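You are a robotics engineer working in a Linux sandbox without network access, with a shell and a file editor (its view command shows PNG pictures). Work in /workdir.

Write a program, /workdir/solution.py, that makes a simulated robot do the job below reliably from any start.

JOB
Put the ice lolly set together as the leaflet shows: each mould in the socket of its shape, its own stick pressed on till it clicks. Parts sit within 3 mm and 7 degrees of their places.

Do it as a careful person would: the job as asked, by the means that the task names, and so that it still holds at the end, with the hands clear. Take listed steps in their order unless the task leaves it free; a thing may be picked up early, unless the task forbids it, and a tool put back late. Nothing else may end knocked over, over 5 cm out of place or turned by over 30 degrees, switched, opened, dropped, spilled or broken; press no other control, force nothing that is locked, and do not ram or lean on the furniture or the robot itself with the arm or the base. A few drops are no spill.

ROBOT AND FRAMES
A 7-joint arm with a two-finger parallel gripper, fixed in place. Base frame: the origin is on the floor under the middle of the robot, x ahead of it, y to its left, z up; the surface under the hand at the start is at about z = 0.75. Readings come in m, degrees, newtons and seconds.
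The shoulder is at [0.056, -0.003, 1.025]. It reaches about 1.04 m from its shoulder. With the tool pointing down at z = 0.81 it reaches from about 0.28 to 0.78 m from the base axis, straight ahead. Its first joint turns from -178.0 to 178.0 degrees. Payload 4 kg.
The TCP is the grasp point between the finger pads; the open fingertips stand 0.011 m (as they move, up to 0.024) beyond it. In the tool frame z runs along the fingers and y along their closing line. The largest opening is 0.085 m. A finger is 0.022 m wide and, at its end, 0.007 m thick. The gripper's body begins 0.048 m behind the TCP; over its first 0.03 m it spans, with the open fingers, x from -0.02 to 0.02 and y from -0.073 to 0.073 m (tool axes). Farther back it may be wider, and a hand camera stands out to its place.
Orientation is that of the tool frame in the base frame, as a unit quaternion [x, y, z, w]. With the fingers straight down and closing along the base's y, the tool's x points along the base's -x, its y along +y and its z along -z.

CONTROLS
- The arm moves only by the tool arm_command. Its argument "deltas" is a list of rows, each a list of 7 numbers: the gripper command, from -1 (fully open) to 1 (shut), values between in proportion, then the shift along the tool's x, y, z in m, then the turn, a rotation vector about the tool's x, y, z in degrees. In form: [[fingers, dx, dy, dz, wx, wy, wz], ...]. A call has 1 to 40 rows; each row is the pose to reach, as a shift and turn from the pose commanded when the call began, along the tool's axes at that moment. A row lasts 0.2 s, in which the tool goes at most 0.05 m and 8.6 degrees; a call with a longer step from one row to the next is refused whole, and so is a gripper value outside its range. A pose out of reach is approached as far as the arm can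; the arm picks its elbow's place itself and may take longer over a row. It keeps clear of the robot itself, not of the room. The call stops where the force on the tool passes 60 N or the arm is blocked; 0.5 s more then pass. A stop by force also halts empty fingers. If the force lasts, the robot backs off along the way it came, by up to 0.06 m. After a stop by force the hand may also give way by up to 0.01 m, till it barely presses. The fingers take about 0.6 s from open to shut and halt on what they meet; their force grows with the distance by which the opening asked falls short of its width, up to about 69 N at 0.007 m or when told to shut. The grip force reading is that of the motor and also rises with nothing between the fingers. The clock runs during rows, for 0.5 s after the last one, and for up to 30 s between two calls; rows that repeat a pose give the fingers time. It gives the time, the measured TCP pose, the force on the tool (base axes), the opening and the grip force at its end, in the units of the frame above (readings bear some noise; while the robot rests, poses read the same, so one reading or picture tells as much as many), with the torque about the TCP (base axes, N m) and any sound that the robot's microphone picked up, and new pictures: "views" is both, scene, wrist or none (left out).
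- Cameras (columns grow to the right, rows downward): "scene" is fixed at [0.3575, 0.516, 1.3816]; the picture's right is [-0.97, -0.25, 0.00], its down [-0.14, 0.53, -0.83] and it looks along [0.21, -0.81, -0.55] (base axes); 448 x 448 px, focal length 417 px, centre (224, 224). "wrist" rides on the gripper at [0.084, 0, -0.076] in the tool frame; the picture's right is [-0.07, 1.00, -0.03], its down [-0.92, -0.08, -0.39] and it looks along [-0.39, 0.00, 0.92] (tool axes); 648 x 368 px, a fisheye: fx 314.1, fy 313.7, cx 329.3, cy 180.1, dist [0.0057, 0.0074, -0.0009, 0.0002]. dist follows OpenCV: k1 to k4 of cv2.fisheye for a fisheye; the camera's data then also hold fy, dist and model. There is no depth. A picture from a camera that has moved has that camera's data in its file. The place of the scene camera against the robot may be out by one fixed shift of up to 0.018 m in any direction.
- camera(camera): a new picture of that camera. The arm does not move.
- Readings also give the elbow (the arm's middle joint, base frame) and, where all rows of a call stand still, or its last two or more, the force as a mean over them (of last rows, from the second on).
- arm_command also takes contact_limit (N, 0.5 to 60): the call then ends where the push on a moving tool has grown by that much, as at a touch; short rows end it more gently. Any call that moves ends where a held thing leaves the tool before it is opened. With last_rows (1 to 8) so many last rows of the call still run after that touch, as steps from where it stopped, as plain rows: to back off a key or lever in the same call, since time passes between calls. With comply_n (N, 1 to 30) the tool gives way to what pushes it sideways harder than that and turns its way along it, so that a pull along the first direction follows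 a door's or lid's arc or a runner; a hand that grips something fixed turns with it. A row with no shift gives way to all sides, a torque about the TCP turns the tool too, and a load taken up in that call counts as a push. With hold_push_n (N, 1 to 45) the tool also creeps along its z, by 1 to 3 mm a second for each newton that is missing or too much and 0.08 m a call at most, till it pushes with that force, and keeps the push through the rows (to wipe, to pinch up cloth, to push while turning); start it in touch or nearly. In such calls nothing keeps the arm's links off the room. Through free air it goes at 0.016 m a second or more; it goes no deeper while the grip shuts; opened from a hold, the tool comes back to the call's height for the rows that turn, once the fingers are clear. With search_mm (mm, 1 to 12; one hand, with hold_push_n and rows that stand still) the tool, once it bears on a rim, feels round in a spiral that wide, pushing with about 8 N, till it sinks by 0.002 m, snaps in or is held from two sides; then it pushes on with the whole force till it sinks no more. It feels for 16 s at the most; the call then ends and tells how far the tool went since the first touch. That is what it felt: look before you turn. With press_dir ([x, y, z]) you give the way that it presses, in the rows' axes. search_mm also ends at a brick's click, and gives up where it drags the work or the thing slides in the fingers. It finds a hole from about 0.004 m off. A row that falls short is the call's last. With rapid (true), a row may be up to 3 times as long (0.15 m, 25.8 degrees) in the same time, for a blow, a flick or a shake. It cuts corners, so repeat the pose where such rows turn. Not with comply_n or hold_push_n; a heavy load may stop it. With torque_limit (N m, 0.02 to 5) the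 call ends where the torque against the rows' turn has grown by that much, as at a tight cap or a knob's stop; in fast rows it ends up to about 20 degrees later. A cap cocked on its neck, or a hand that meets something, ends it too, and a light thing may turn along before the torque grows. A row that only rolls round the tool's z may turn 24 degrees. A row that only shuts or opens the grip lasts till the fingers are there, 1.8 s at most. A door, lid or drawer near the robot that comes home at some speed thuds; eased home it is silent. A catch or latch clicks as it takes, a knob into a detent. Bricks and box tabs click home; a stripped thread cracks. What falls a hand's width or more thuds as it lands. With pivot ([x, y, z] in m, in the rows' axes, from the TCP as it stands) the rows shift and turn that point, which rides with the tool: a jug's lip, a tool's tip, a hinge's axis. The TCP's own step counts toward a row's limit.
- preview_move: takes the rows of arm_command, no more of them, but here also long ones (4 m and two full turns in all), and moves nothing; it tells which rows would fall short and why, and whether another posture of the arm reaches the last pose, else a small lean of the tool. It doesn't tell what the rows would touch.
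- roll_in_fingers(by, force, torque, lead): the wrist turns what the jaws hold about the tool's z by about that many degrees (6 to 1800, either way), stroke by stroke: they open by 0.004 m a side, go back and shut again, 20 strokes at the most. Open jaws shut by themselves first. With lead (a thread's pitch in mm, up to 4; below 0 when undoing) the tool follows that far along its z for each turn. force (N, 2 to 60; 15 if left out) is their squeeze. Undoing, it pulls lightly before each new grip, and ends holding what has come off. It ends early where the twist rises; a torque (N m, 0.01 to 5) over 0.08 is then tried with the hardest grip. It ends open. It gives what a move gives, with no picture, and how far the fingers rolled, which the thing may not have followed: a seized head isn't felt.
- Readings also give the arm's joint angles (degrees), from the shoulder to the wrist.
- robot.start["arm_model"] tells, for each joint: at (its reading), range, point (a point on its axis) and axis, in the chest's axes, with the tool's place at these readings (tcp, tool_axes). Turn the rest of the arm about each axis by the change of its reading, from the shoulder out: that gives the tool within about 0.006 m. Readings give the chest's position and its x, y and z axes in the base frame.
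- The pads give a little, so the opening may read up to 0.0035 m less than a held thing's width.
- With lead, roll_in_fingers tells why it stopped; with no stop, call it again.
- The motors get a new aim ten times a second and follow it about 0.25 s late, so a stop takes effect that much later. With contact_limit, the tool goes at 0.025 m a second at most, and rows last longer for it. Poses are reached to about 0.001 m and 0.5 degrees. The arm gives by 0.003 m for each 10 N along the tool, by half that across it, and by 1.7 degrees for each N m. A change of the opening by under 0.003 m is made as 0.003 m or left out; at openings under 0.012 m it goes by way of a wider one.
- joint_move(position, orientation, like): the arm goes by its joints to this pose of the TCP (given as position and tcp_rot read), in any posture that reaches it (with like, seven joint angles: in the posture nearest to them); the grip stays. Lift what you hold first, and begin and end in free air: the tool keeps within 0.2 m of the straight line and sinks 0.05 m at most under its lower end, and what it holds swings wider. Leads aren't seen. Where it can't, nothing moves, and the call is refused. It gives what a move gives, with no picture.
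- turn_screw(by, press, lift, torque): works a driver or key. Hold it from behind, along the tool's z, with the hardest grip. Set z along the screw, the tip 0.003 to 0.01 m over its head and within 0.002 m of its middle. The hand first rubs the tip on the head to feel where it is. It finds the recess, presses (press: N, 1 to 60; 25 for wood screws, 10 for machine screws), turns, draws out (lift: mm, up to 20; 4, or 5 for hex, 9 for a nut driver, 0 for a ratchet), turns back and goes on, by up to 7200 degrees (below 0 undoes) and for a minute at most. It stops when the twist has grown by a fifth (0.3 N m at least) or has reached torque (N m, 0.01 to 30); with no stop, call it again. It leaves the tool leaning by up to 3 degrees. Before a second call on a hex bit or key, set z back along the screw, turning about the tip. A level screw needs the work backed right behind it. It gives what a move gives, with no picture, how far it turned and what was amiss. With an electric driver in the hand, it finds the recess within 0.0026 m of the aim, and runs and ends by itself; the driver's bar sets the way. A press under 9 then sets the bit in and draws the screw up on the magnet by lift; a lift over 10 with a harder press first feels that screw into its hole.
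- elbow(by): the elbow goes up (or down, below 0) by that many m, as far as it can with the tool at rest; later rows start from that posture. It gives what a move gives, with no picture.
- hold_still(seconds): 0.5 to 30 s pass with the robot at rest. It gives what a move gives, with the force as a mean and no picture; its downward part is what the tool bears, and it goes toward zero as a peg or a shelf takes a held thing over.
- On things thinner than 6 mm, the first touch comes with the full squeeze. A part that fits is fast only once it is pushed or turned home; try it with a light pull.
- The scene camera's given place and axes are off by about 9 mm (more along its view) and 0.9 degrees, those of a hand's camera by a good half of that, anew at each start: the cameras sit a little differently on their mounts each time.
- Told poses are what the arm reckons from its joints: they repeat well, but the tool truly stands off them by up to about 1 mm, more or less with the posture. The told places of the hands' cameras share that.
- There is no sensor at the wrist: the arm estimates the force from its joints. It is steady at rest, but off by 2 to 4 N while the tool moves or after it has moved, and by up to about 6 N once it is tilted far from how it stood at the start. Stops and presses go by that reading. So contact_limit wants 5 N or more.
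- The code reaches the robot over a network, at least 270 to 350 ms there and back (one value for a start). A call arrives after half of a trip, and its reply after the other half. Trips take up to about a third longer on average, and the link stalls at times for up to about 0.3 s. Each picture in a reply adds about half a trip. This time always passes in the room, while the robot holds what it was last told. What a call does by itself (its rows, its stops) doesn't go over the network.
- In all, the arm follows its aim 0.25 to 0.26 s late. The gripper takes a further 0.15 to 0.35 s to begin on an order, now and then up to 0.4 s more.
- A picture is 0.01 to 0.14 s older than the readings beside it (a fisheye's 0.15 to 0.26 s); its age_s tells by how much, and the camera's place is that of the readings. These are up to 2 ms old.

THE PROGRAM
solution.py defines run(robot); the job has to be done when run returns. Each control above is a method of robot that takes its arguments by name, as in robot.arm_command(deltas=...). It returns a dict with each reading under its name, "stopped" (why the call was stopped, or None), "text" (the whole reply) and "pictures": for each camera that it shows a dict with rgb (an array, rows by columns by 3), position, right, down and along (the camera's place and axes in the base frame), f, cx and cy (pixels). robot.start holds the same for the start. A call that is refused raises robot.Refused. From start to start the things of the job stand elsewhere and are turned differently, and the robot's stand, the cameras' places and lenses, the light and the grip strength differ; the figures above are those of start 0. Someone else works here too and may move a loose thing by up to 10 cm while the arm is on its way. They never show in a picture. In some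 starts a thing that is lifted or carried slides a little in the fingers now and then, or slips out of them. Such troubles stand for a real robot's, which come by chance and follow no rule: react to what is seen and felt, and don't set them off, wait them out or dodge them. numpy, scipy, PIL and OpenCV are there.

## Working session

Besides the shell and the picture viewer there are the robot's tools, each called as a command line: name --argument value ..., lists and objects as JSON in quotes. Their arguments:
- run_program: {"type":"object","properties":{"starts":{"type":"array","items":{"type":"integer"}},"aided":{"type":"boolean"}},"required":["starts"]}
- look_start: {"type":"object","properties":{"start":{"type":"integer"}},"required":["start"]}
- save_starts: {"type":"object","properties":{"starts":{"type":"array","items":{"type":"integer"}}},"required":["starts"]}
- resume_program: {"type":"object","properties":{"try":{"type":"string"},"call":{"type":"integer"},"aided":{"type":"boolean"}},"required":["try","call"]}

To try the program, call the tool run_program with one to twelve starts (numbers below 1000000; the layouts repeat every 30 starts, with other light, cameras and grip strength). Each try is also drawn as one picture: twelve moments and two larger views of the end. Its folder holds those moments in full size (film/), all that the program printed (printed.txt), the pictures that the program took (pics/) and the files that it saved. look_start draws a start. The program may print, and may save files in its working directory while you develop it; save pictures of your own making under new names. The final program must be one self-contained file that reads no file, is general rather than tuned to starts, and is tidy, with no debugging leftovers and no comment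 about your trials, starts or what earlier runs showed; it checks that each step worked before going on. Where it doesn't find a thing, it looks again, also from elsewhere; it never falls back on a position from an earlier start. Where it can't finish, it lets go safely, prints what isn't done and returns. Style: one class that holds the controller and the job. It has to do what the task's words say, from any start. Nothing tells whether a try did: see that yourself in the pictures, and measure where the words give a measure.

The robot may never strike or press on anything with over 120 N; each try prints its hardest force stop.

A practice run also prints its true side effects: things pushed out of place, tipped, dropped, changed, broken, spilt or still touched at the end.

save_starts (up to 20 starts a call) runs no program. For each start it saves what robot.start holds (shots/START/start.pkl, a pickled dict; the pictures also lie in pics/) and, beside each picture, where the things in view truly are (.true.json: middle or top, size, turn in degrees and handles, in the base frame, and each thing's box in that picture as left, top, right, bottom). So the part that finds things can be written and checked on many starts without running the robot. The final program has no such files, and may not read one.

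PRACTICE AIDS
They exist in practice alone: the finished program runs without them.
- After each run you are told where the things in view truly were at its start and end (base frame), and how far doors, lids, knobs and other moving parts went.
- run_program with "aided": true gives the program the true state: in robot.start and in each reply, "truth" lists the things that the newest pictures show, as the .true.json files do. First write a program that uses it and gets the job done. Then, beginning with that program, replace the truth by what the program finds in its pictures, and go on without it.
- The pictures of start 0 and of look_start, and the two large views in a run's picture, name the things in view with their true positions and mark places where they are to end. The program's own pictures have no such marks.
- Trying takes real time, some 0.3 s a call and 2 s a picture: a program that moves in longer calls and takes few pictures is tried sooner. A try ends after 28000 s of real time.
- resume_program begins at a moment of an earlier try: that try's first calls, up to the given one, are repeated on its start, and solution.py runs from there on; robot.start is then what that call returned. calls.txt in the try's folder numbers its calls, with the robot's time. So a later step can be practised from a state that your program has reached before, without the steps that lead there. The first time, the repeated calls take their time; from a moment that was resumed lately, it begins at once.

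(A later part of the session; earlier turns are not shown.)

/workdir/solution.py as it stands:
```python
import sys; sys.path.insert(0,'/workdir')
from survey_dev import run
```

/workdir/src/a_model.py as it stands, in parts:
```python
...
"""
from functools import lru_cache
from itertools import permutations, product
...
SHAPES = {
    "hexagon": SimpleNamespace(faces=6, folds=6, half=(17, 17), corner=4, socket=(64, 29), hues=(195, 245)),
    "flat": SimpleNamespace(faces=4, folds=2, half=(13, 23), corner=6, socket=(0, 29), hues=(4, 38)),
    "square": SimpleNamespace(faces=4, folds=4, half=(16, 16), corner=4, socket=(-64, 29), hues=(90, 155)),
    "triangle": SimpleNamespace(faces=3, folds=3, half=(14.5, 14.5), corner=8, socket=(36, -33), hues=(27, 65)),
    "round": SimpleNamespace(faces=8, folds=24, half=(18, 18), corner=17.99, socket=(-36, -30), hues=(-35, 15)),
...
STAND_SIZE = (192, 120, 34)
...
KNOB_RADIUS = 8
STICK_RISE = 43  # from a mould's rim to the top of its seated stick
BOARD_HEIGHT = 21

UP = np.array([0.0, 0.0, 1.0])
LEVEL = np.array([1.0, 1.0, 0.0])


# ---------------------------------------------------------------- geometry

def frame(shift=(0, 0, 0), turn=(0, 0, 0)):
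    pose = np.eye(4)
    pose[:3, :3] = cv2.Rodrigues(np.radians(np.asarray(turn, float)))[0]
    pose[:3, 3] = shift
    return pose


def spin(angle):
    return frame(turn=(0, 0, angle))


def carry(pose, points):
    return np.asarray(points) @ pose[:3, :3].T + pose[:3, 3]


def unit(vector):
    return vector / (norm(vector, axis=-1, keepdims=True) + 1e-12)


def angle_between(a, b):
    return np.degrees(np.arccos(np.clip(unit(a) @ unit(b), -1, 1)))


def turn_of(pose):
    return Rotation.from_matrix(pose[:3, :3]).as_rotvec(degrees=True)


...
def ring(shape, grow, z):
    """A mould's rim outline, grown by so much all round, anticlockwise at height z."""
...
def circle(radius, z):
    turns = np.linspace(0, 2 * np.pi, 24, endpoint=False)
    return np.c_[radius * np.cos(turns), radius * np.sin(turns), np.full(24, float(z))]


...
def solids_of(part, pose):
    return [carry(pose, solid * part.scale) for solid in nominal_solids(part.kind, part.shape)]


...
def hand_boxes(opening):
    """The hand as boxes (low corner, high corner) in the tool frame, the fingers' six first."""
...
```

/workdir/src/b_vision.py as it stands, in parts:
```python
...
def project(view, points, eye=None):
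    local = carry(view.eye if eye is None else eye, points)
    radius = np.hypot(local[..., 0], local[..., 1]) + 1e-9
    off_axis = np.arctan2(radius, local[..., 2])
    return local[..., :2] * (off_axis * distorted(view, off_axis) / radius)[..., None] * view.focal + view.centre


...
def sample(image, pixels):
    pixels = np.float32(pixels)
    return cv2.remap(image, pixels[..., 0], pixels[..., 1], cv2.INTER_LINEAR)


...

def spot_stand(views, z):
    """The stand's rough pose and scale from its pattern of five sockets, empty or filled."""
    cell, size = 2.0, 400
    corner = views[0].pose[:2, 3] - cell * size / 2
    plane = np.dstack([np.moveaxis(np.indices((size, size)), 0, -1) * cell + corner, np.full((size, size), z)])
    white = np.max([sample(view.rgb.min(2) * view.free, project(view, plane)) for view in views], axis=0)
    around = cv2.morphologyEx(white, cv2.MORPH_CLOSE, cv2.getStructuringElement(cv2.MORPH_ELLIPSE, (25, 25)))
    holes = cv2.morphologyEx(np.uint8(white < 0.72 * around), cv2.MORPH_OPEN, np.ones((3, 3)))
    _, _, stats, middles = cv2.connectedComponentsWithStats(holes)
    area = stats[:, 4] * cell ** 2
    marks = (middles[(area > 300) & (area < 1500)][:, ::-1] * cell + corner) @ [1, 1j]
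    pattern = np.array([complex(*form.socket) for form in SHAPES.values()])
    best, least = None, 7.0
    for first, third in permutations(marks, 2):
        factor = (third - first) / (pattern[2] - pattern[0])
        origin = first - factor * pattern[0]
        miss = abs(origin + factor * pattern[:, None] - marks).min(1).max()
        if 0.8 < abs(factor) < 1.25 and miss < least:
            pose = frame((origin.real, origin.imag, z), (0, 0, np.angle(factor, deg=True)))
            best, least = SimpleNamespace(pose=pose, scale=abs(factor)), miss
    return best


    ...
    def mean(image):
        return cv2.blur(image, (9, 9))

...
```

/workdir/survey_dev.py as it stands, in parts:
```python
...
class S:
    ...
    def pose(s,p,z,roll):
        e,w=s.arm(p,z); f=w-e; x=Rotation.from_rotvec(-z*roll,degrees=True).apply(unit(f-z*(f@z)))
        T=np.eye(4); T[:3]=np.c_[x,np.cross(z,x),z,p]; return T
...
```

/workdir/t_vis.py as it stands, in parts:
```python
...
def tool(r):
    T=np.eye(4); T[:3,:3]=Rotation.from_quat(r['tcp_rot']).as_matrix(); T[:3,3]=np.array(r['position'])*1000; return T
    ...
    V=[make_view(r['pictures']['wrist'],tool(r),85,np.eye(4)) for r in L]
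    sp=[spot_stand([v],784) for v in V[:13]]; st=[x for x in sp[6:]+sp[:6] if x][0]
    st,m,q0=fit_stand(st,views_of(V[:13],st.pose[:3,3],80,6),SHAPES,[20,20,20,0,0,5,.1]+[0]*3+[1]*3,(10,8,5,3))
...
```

View /workdir/v/a.png

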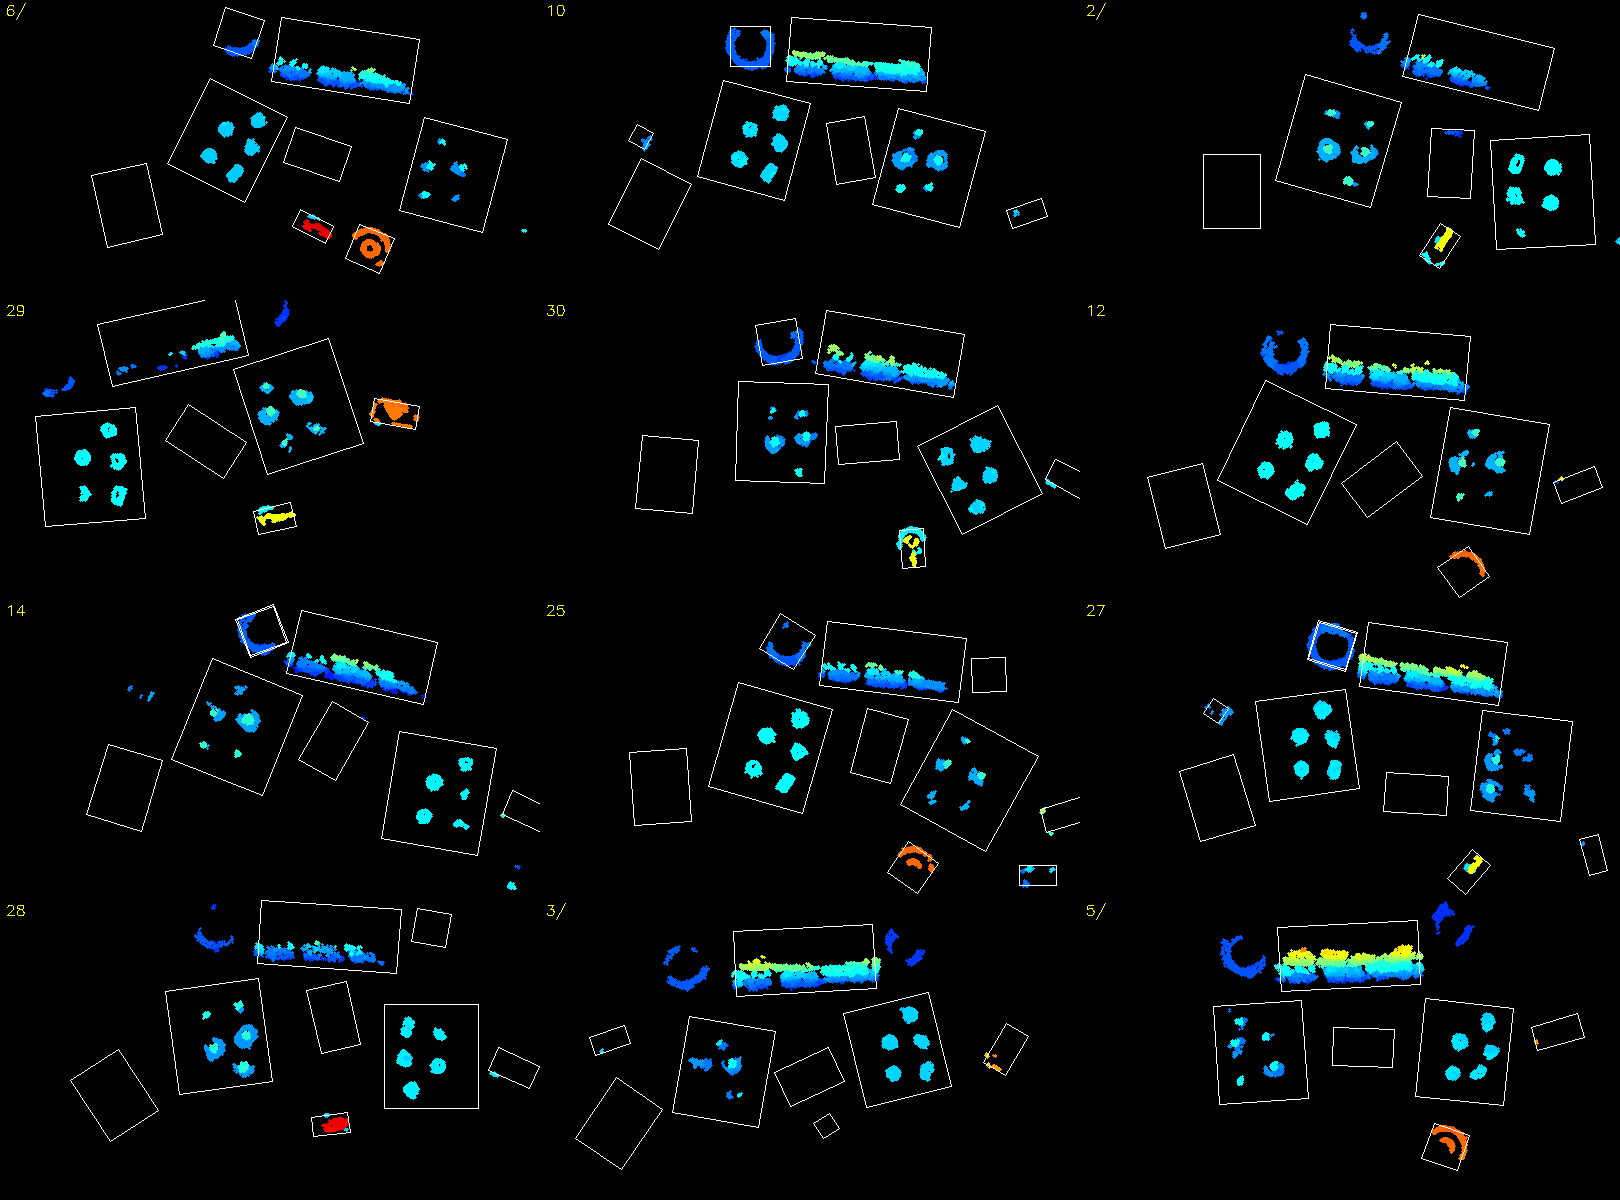

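View /workdir/start0/pics/000_scene.png

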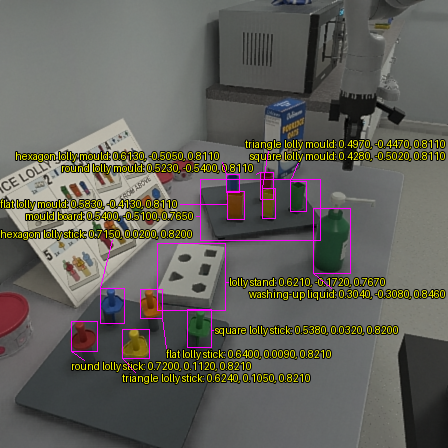

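```bash
cd /workdir && df -h . | tail -1 && du -sh runs && python3 -m cProfile -s cumtime t_vis.py 1 p | head -40 && python3 -c "
import pickle
s=pickle.load(open('shots/0/start.pkl','rb')); print(s['arm_model']['range']); print([k for k in s]); print({k:v for k,v in s['pictures']['wrist'].items() if k!='rgb'})" && ls runs/010_start3 runs/010_start3/pics | head -30
```

```text
/dev/vda        252G  1.9G   80G   3% /
453M	runs
007_start6/ 7 q 1.00 1.00 [ 0.24  0.61 -0.81] k 0.924 0.927 [3.71 2.77 7.34] [-0.22  0.25  0.55]
    22 10 0:sm 1.00 e1.3 t1/0 1:rm 1.00 e1.0 t0/0 2:ss 0.99 e1.7 t1/0 3:hm 1.00 e0.5 t0/0 4:fm 1.00 e1.2 t1/0 5:tm 1.00 e1.2 t1/0 6:fs 0.99 e1.7 t1/0 7:rs 1.00 e1.8 t1/0 8:hs 0.99 e2.2 t1/0 9:ts 0.97 e1.5 t1/0 time 1.2 0.2 2.7
         2292240 function calls (2277595 primitive calls) in 4.699 seconds

   Ordered by: cumulative time

   ncalls  tottime  percall  cumtime  percall filename:lineno(function)
    378/1    0.011    0.000    4.700    4.700 {built-in method builtins.exec}
        1    0.013    0.013    4.700    4.700 t_vis.py:1(<module>)
       22    0.003    0.000    2.711    0.123 <string>:505(recognise)
       48    0.027    0.001    1.734    0.036 <string>:379(fit_part)
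       56    0.003    0.000    1.488    0.027 __init__.py:1(<module>)
       58    0.042    0.001    0.957    0.017 <string>:456(likely_poses)
    34580    0.371    0.000    0.748    0.000 <string>:190(project)
      960    0.077    0.000    0.620    0.001 <string>:340(silhouette)
      250    0.022    0.000    0.601    0.002 <string>:226(solve)
    469/4    0.002    0.000    0.538    0.134 <frozen importlib._bootstrap>:1349(_find_and_load)
    468/4    0.002    0.000    0.537    0.134 <frozen importlib._bootstrap>:1304(_find_and_load_unlocked)
    448/5    0.001    0.000    0.537    0.107 <frozen importlib._bootstrap>:911(_load_unlocked)
    363/5    0.001    0.000    0.537    0.107 <frozen importlib._bootstrap_external>:1017(exec_module)
   1102/9    0.002    0.000    0.536    0.060 <frozen importlib._bootstrap>:480(_call_with_frames_removed)
    68956    0.424    0.000    0.424    0.000 {method 'reduce' of 'numpy.ufunc' objects}
   453/44    0.000    0.000    0.417    0.009 {built-in method builtins.__import__}
       18    0.078    0.004    0.409    0.023 <string>:152(make_view)
     3408    0.031    0.000    0.384    0.000 <string>:392(misfit)
       13    0.026    0.002    0.381    0.029 <string>:258(spot_stand)
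     3892    0.025    0.000    0.346    0.000 <string>:473(drawn)
   340/88    0.001    0.000    0.329    0.004 <frozen importlib._bootstrap>:1398(_handle_fromlist)
      960    0.080    0.000    0.321    0.000 <string>:362(colour_edges)
      418    0.257    0.001    0.320    0.001 <string>:333(likeness)
       54    0.228    0.004    0.313    0.006 <string>:171(set_mount)
    64/26    0.000    0.000    0.302    0.012 <frozen importlib._bootstrap_external>:1323(exec_module)
    64/26    0.011    0.000    0.302    0.012 {built-in method _imp.exec_dynamic}
      448    0.018    0.000    0.294    0.001 <string>:323(uncovered)
    68475    0.267    0.000    0.277    0.000 <string>:54(carry)
        2    0.008    0.004    0.255    0.128 <string>:281(fit_stand)
    35516    0.228    0.000    0.228    0.000 <string>:184(distorted)
    15316    0.051    0.000    0.219    0.000 <string>:214(paint)
    11586    0.047    0.000    0.201    0.000 _methods.py:117(_mean)
        1    0.009    0.009    0.198    0.198 <string>:432(coloured_things)
[[-175.0, 175.0], [-126.0, 126.0], [-175.0, 175.0], [2.0, 145.0], [-175.0, 175.0], [-117.0, 117.0], [-175.0, 175.0]]
['stopped', 'text', 'clock', 'position', 'tcp_rot', 'ft_force', 'ft_torque', 'gripper_width', 'gripper_force', 'joint angles', 'elbow', 'chest position', 'chest axes', 'pictures', 'arm_model']
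{'position': array([ 0.2309, -0.3765,  1.0766]), 'right': array([0.0697, 0.9972, 0.0272]), 'down': array([ 0.9178, -0.0748,  0.39  ]), 'along': array([ 0.3909, -0.0023, -0.9204]), 'f': 314.1, 'cx': 329.3, 'cy': 180.1, 'fy': 313.7, 'dist': array([ 0.0057,  0.0074, -0.0009,  0.0002]), 'model': 'fisheye', 'age_s': 0.209}
runs/010_start3:
calls.txt
film
film.png
log.pkl
pics
printed.txt
solution.py

runs/010_start3/pics:
000_scene.json
000_scene.png
000_wrist.json
000_wrist.png
008_wrist.json
008_wrist.png
009_wrist.json
009_wrist.png
010_wrist.json
010_wrist.png
012_wrist.json
012_wrist.png
013_wrist.json
013_wrist.png
014_wrist.json
014_wrist.png
016_wrist.json
016_wrist.png
017_wrist.json
017_wrist.png
```

```bash
cd /workdir && ls src && python3 - <<'E'
import pickle
s,L=pickle.load(open('runs/010_start3/log.pkl','rb'))
print(L[3]['text'][:1500]); print([k for k in L[3]])
E
head -20 runs/010_start3/calls.txt | cut -c1-200; tail -12 runs/006_start1/calls.txt | cut -c1-250; cat runs/006_start1/printed.txt | cut -c1-250 | tail -40
```

```text
a_model.py
b_vision.py
clock: 23.7
position: [0.3546, 0.0101, 1.1898]
tcp_rot: [0.978, 0.016, 0.209, -0.005]
ft_force: [-1.1, 0.2, 1.2]
mean force: [-1.25, 0.54, 1.22]
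ft_torque: [-0.05, -0.19, -0.09]
gripper_width: 0.0852
gripper_force: 0.0
joint angles: [26.8, -21.1, 13.5, 100.7, 9.5, 76.2, -11.6]
elbow: [-0.0721, -0.0728, 1.4179]
joints allow a turn about the tool's z of: [190.0, -240.0]
chest position: [0.0001, -0.0, 1.0247]
chest axes: [[1.0, 0.0, 0.0], [0.0, 1.0, 0.0], [0.0, 0.0, 1.0]]
['stopped', 'text', 'clock', 'position', 'tcp_rot', 'ft_force', 'mean force', 'ft_torque', 'gripper_width', 'gripper_force', 'joint angles', 'elbow', "joints allow a turn about the tool's z of", 'chest position', 'chest axes', 'truth', 'pictures', 'tag']
1 1.7 s arm_command
2 6.3 s arm_command
3 7.8 s arm_command
4 9.6 s joint_move
5 14.2 s arm_command
6 16.4 s arm_command
7 18.9 s arm_command
8 21.3 s arm_command
9 23.7 s arm_command
10 26.2 s arm_command
11 28.6 s arm_command
12 31.7 s arm_command
13 34.1 s arm_command
14 36.5 s arm_command
15 38.9 s arm_command
16 41.4 s arm_command
17 43.8 s arm_command
18 46.2 s arm_command
19 50.3 s arm_command
20 55.0 s arm_command
63 82.2 s arm_command
64 85.7 s arm_command
65 87.3 s arm_command
66 89.6 s arm_command
67 91.6 s arm_command
68 95.0 s arm_command
69 98.4 s arm_command
70 98.7 s camera
71 99.2 s camera
72 101.4 s arm_command
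73 101.7 s camera
74 102.1 s camera
lift [0.449, -0.3996, 0.9749] F [-0.57, 0.74, 0.68] w 0.0144 49.7 None {}
[([0.448, -0.4, 0.932], -122.0, 1, [0.887, 0.977])]
hover [0.5498, -0.1535, 0.8915] F [-3.05, -0.96, 3.93] w 0.0144 49.2 None {}
[([0.55, -0.153, 0.849], -33.0, 1, [0.804, 0.894])]
in 0 [0.5495, -0.1538, 0.8823] F [-3.82, -0.95, 3.77] w 0.0144 49.6 None {}
[([0.551, -0.153, 0.839], -33.0, 1, [0.794, 0.884])]
in 2 [0.5502, -0.1526, 0.8795] F [-2.76, -1.66, 3.91] w 0.0144 49.6 None {}
[([0.551, -0.153, 0.837], -33.0, 1, [0.792, 0.881])]
in 4 [0.5504, -0.1529, 0.8777] F [-2.67, -1.39, 3.73] w 0.0144 49.6 None {'heard': 'snap'}
[([0.551, -0.153, 0.835], -34.0, 1, [0.79, 0.88])]
in 6 [0.5502, -0.153, 0.8769] F [-2.66, -1.15, 5.06] w 0.0144 50.0 None {}
[([0.551, -0.153, 0.834], -33.0, 1, [0.789, 0.879])]
move err [0.2 0.2 3. ] [-0.16  0.05 -0.04] None [-29.2, 38.7, -19.6, 86.5, 14.4, 57.2, -117.7]
in 8 [0.5501, -0.1528, 0.8767] F [-3.72, -0.56, 10.02] w 0.0144 49.8 None {}
[([0.55, -0.153, 0.834], -33.0, 1, [0.789, 0.879])]
move err [0.6 0.4 4.8] [-0.1  -0.05  0.12] None [-29.1, 38.8, -19.5, 86.4, 14.4, 57.3, -117.7]
in 10 [0.5505, -0.1526, 0.8765] F [-5.19, -0.29, 18.36] w 0.0144 49.2 None {}
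[([0.551, -0.153, 0.834], -33.0, 0, [0.789, 0.878])]
move err [1.6 0.2 6.6] [-0.36  0.19  0.12] None [-29.2, 38.7, -19.5, 86.6, 14.3, 56.8, -117.5]
in 12 [0.5515, -0.1528, 0.8763] F [-6.05, 0.28, 29.23] w 0.0144 49.6 None {}
[([0.551, -0.153, 0.834], -33.0, 0, [0.789, 0.878])]
move err [ 2.3 -0.1  8.6] [-0.57  0.34  0.32] None [-29.1, 38.7, -19.3, 86.6, 14.2, 56.5, -117.2]
in 14 [0.5522, -0.1531, 0.8763] F [-6.32, 0.93, 41.66] w 0.0144 49.6 None {}
[([0.552, -0.153, 0.833], -33.0, 1, [0.788, 0.878])]
move err [ 3.2 -0.3 10.3] [-0.72  0.13 -0.04] None [-28.8, 38.7, -19.0, 86.6, 14.2, 56.4, -117.5]
in 16 [0.5531, -0.1533, 0.876] F [-6.16, 1.66, 57.28] w 0.0144 50.3 None {}
[([0.552, -0.153, 0.833], -33.0, 1, [0.788, 0.879])]
move err [ 3.7 -0.8 12.5] [-0.72  0.13 -0.04] stopped in row 2: the force on the tool passed its limit at 76 N (the readings are from after the stop); the commanded pose is now the measured one [-28.3, 38.5, -18.1, 86.6, 13.5, 56.3, -117.0]
in 18 [0.5536, -0.1538, 0.8762] F [-3.8, 0.4, 5.6] w 0.0144 49.1 stopped in row 2: the force on the tool passed its limit at 76 N (the readings are from after the stop); the commanded pose is now the measured one {'stops so far': '1, the hardest at 7
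[([0.552, -0.154, 0.834], -33.0, 1, [0.789, 0.879])]
move err [ 3.7 -0.4 14. ] [-0.78  0.23  0.12] None [-28.1, 38.5, -17.9, 86.7, 13.4, 56.1, -116.9]
in 20 [0.5536, -0.1534, 0.8757] F [-3.88, 0.5, 25.62] w 0.0144 49.2 None {'stops so far': '1, the hardest at 76 N'}
[([0.553, -0.154, 0.834], -33.0, 1, [0.788, 0.879])]
grip 30.0 [0.5535, -0.1532, 0.8763] F [-1.53, -0.53, 0.95] w 0.0304 0.2 None {'stops so far': '1, the hardest at 76 N'}
move err [ -3.    0.3 -15.5] [0.46 0.12 0.06] None [-28.5, 35.7, -18.0, 84.0, 11.5, 62.5, -115.1]
[([0.551, -0.153, 0.834], -33.0, 0, [0.789, 0.879])]
[([0.551, -0.153, 0.798], -34.0, 0, [0.759, 0.838])]
[([0.495, -0.188, 0.77], -124.0, 0, [0.754, 0.786])]
grip 0.0 [0.537, -0.4021, 0.8646] F [-1.38, -0.3, -1.14] w 0.0144 49.6 None {'stops so far': '1, the hardest at 76 N'}
[0.2883 0.4438 1.4841] [ 0.2136 -0.7224 -0.6577]
```

```bash
cd /workdir && cat > src/c_plan.py <<'E'
# ---------------------------------------------------------------- grips and room for the hand

def grips(part):
    """Ways to take a part near its top: the tool's pose in the part's frame, the width there, a cost."""
    faces = SHAPES[part.shape].faces
    if part.kind == "mould":
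        outline, every = ring(part.shape, 0, 0), {4: 90, 8: 15}.get(faces, 30)
    else:
        outline, every = circle(KNOB_RADIUS, 0), 15
    for angle in range(0, 360, every):
        points = carry(spin(-angle), outline * part.scale)
        sides = [points[abs(points[:, 1] - end) < 0.2].mean(0) for end in (points[:, 1].min(), points[:, 1].max())]
        pinch = spin(angle) @ frame(np.mean(sides, 0) - UP * GRIP_DEPTH[part.kind])
        on_corners = part.kind == "mould" and faces in (3, 6) and angle % 60 == 30
        for tilt, short in product(range(-70, 71, 5), (0, 5, 10)):
            yield SimpleNamespace(pose=pinch @ frame(turn=(0, 180 + tilt, 0)) @ frame(-UP * (PAD_MIDDLE + short)),
                                  width=np.ptp(points[:, 1]), cost=(tilt / 22) ** 2 + short / 2 + 6 * on_corners)


def surface_of(part):
    """Points all over a part, as an obstacle."""
    points = []
    for solid in solids_of(part, part.pose):
        upper, lower = np.split(solid, 2)
        points.append(np.linspace(upper[::3], lower[::3], 2 + int(norm(upper[0] - lower[0]) / 10)).reshape(-1, 3))
    return np.vstack(points)


def thinned(points, cell):
    return points[np.unique(np.round(points / cell), axis=0, return_index=True)[1]]


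def gaps(tool, boxes, points):
    """How far each of the boxes, which ride with the tool, is from the nearest of the points."""
    local = carry(inv(tool), points)
    local = local[norm(local, axis=1) < 280, None]
    return np.maximum(boxes[:, 0] - local, local - boxes[:, 1]).max(2).min(0, initial=100)


def bottoms(tool, boxes):
    """The height of each box's lowest corner."""
    return tool[2, 3] + (boxes * tool[2, :3]).min(1).sum(1)


def over(value, easy, hard):
    """A cost that begins at the easy value and is 1 at the hard one."""
    return np.sum(np.maximum((value - easy) / (hard - easy), 0) ** 2)


E
python3 - <<'E'
import re
p='/workdir/src/a_model.py'; s=open(p).read()
s=s.replace('''BOARD_HEIGHT = 21
''','''BOARD_HEIGHT = 21
TUBE_HEIGHT = 73
TALLEST = 136  # from the table to the top of a seated stick

OPEN = 85
PAD_MIDDLE = 12  # from the TCP to where the pads take hold
GRIP_DEPTH = {"mould": 9, "stick": 12}  # from a part's top to where it is held
''')
open(p,'w').write(s)
p='/workdir/src/b_vision.py'; s=open(p).read()
old=s[s.index('def spot_stand'):s.index('    pattern = np.array')]
new='''def spot_stand(view, z, filled=()):
    """The stand's rough pose and scale from its pattern of sockets; the given points may be filled ones."""
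    cell, size = 2.0, 400
    corner = view.pose[:2, 3] - cell * size / 2
    plane = np.dstack([np.moveaxis(np.indices((size, size)), 0, -1) * cell + corner, np.full((size, size), z)])
    white = sample(view.rgb.min(2) * view.free, project(view, plane))
    around = cv2.morphologyEx(white, cv2.MORPH_CLOSE, cv2.getStructuringElement(cv2.MORPH_ELLIPSE, (25, 25)))
    holes = cv2.morphologyEx(np.uint8(white < 0.72 * around), cv2.MORPH_OPEN, np.ones((3, 3)))
    _, _, stats, middles = cv2.connectedComponentsWithStats(holes)
    area = stats[:, 4] * cell ** 2
    empty = middles[(area > 300) & (area < 1500)][:, ::-1] * cell + corner
    marks = np.array([complex(*point[:2]) for point in (*empty, *filled)])
'''
s=s.replace(old,new); open(p,'w').write(s)
E
sed -i 's/spot_stand(\[v\],784)/spot_stand(v,784)/' t_vis.py
```

```text
(no output)
```

```bash
cd /workdir && ls src && cat > src/d_ctrl.py <<'E'
# ---------------------------------------------------------------- the controller and the job

class LollyJob:
    """Drives the robot through the job. A step that did not work raises a RuntimeError."""

    def __init__(self, robot):
        self.robot, self.state = robot, robot.start
        model = robot.start["arm_model"]
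        axes = np.array([*model["point"], model["tcp"]]) * 1000
        self.shoulder = np.array(robot.start["chest position"]) * 1000 + [*axes[0, :2], axes[1, 2]]
        self.links = norm(np.diff(axes[1::2], axis=0), axis=1)
        self.stretch = self.links[0] + self.links[1] - 15
        self.opening = OPEN
        self.mount = np.eye(4)  # the hand camera's true pose in its told one
        self.table = 750
        self.stand = None
        self.parts = {}
        self.clutter = np.empty((0, 3))
        self.held = None
        self.snapped = False
        self.done = set()

    # ------------------------------------------------------------ the arm's build

    def tool(self):
        return frame(np.array(self.state["position"]) * 1000,
                     Rotation.from_quat(self.state["tcp_rot"]).as_rotvec(degrees=True))

    def limbs(self, point, pointing):
        """Upper arm and forearm as vectors, with the elbow up."""
        upper, fore, hand = self.links
        wrist = point - hand * pointing - self.shoulder
        ahead = unit(wrist)
        along = min((upper ** 2 - fore ** 2 + wrist @ wrist) / (2 * norm(wrist)), upper - 0.1)
        elbow = ahead * along + unit(UP - ahead * ahead[2]) * np.sqrt(upper ** 2 - along ** 2)
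        return elbow, wrist - elbow

    def tool_pose(self, point, pointing, roll):
        """The pose with the given angle of the last joint, drawn in as far as the reach demands."""
        wrist = sum(self.limbs(point, pointing))
        point = point - unit(wrist * LEVEL) * max(norm(wrist) - self.stretch, 0) * norm(wrist) / norm(wrist * LEVEL)
        fore = self.limbs(point, pointing)[1]
        x = unit(fore - pointing * (fore @ pointing))
        pose = frame(point)
        pose[:3, :3] = np.c_[x, np.cross(pointing, x), pointing]
        return pose @ spin(-roll)

    def joints(self, pose):
        """The joint angles for a tool pose, with the elbow up; the fifth without its sign."""
        upper, fore = self.limbs(pose[:3, 3], pose[:3, 2])
        outward = unit((upper + fore) * LEVEL)
        turn, lean, roll = np.degrees(np.arctan2([outward[1], upper @ outward, fore @ pose[:3, 1]],
                                                 [outward[0], upper[2], fore @ pose[:3, 0]]))
        twist = angle_between(np.cross(upper, fore), np.cross(fore, pose[:3, 2]))
        return np.array([turn, lean, 0, angle_between(upper, fore), twist, angle_between(fore, pose[:3, 2]), roll])

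    def strain(self, pose):
        """How awkward a pose is for the arm; infinite where it can't be had."""
        reach = norm(sum(self.limbs(pose[:3, 3], pose[:3, 2])))
        *_, elbow, twist, wrist, roll = self.joints(pose)
        value = np.array([reach, elbow, twist, wrist, -wrist, abs(roll)])
        easy, hard = np.array([[self.stretch - 45, 125, 50, 95, -35, 70], [self.stretch, 141, 120, 113, -14, 152]])
        return 4 * over(value, easy, hard) if (value < hard).all() else np.inf

    def station(self, azimuth, radius, lean, roll=0):
        """A pose high above everything, with the fingers leaning away from the robot."""
        outward = spin(azimuth)[:3, 0]
        pointing = unit(outward * np.tan(np.radians(lean)) - UP)
        return self.tool_pose(self.shoulder + outward * radius + UP * 165, pointing, roll)

    # ------------------------------------------------------------ moving

    def follow(self, poses, **options):
        """Sends the tool through the poses; tells whether it did so without a stop."""
        start = self.tool()
        for first in range(0, len(poses), 20):
            steps = inv(start) @ np.array(poses[first:first + 20])
            rows = [[1 - 2 * self.opening / OPEN, *step[:3, 3] / 1000, *turn_of(step)] for step in steps]
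            self.state = self.robot.arm_command(deltas=np.round(rows, 6).tolist(), **options)
            self.snapped |= "snap" in str(self.state.get("heard"))
            if self.held:
                self.check_hold()
            if self.state["stopped"]:
                return False
            start = start @ steps[-1]
        return True

    def check_hold(self):
        part = self.held
        part.pose = self.tool() @ part.in_hand
        if self.state["gripper_width"] * 1000 < self.opening + 1.2:
            self.held = None
            raise RuntimeError("it is not between the fingers")

    def path(self, start, goal):
        """Poses a row apart; the last joint goes evenly, and so never through its limit."""
        rolls = self.joints(start)[6], self.joints(goal)[6]
        count = 1
        while count < 300:
            between = zip(*(np.linspace(*ends, count + 1)[1:] for ends in
                            ((start[:3, 3], goal[:3, 3]), (start[:3, 2], goal[:3, 2]), rolls)))
            poses = [self.tool_pose(point, unit(pointing), roll) for point, pointing, roll in between]
            steps = inv([start] + poses[:-1]) @ poses
            longest = max(max(norm(step[:3, 3]) / 40, norm(turn_of(step)) / 7.5) for step in steps)
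            if longest <= 1:
                return poses
            count = int(count * longest) + 1
        raise RuntimeError("the arm finds no smooth way")

    def move(self, *goals):
        """Through free air, coming to rest at each goal."""
        poses = [self.tool()]
        for goal in goals:
            poses += self.path(poses[-1], goal)
            poses += poses[-1:] * 2
        if not self.follow(poses[1:]) or norm(self.tool()[:3, 3] - poses[-1][:3, 3]) > 12:
            raise RuntimeError(f"the arm did not get there ({self.state['stopped']})")

    def travel(self, goal):
        """Up, across over everything in the way, and down to the goal."""
        ends = self.tool(), goal
        boxes, obstacles = self.boxes(), self.obstacles(self.held)
        hanging = max(pose[2, 3] - bottoms(pose, boxes).min() for pose in self.path(*ends))
        lowest = max(self.table + TALLEST * self.stand.scale + 12 + hanging, ends[0][2, 3], goal[2, 3])
        for height in np.arange(lowest, max(lowest, self.table + 320 + hanging) + 1, 20):
            raised = [frame(UP * (height - end[2, 3])) @ end for end in ends]
            if min(gaps(pose, boxes, obstacles).min() for pose in self.path(*raised)) > 25:
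                break
        self.move(*raised, goal)

    def shift(self, way, step=20, **options):
        """Straight along the way in rows of the given length; tells whether nothing stopped it."""
        shares = np.linspace(0, 1, int(norm(way) / step) + 2)[1:]
        return self.follow([frame(way * share) @ self.tool() for share in (*shares, 1)], **options)

    def set_fingers(self, opening):
        self.opening = float(np.clip(opening, 0, OPEN))
        self.follow([self.tool()] * 4)

    def push(self):
        return self.state["ft_force"][2]

    def rise(self):
        """Up above everything, and the elbow back on top if it has wandered."""
        offset = self.tool()[:3, 3] - self.shoulder
        rest = self.station(np.degrees(np.arctan2(offset[1], offset[0])), 600, 27)
        self.move(frame(UP * max(125 - offset[2], 0)) @ self.tool(), rest)
        angles = self.joints(rest)
        if abs(angles - self.state["joint angles"]).max() > 12:
            with suppress(self.robot.Refused):
                self.state = self.robot.joint_move(position=self.state["position"], orientation=self.state["tcp_rot"],
                                                   like=angles.tolist())

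    def boxes(self):
        """The hand with what it holds."""
        if not self.held:
            return hand_boxes(self.opening)
        load = [(solid.min(0), solid.max(0)) for solid in solids_of(self.held, self.held.in_hand)]
        return np.concatenate([hand_boxes(self.opening), load])

    def obstacles(self, but):
        length, width, _ = np.array(STAND_SIZE) * self.stand.scale / 2
        top = list(product(np.linspace(-length, length, 20), np.linspace(-width, width, 13), [0]))
        return np.vstack([self.clutter, carry(self.stand.pose, top),
                          *(surface_of(part) for part in self.parts.values() if part is not but)])

E
sed -i 's/^from functools import lru_cache/from contextlib import suppress\nfrom functools import lru_cache/' src/a_model.py; head -12 src/a_model.py
```

```text
a_model.py
b_vision.py
c_plan.py
"""Puts the ice lolly set together: five moulds into the stand, then a stick on each.

Lengths are in millimetres and angles in degrees, except at the robot's interface.
A pose is a 4 x 4 matrix. A part's frame lies in the middle of its top, with z up
along its axis; the stand's frame lies in the middle of its top face.
"""
from contextlib import suppress
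from functools import lru_cache
from itertools import permutations, product
from types import SimpleNamespace

import cv2
```

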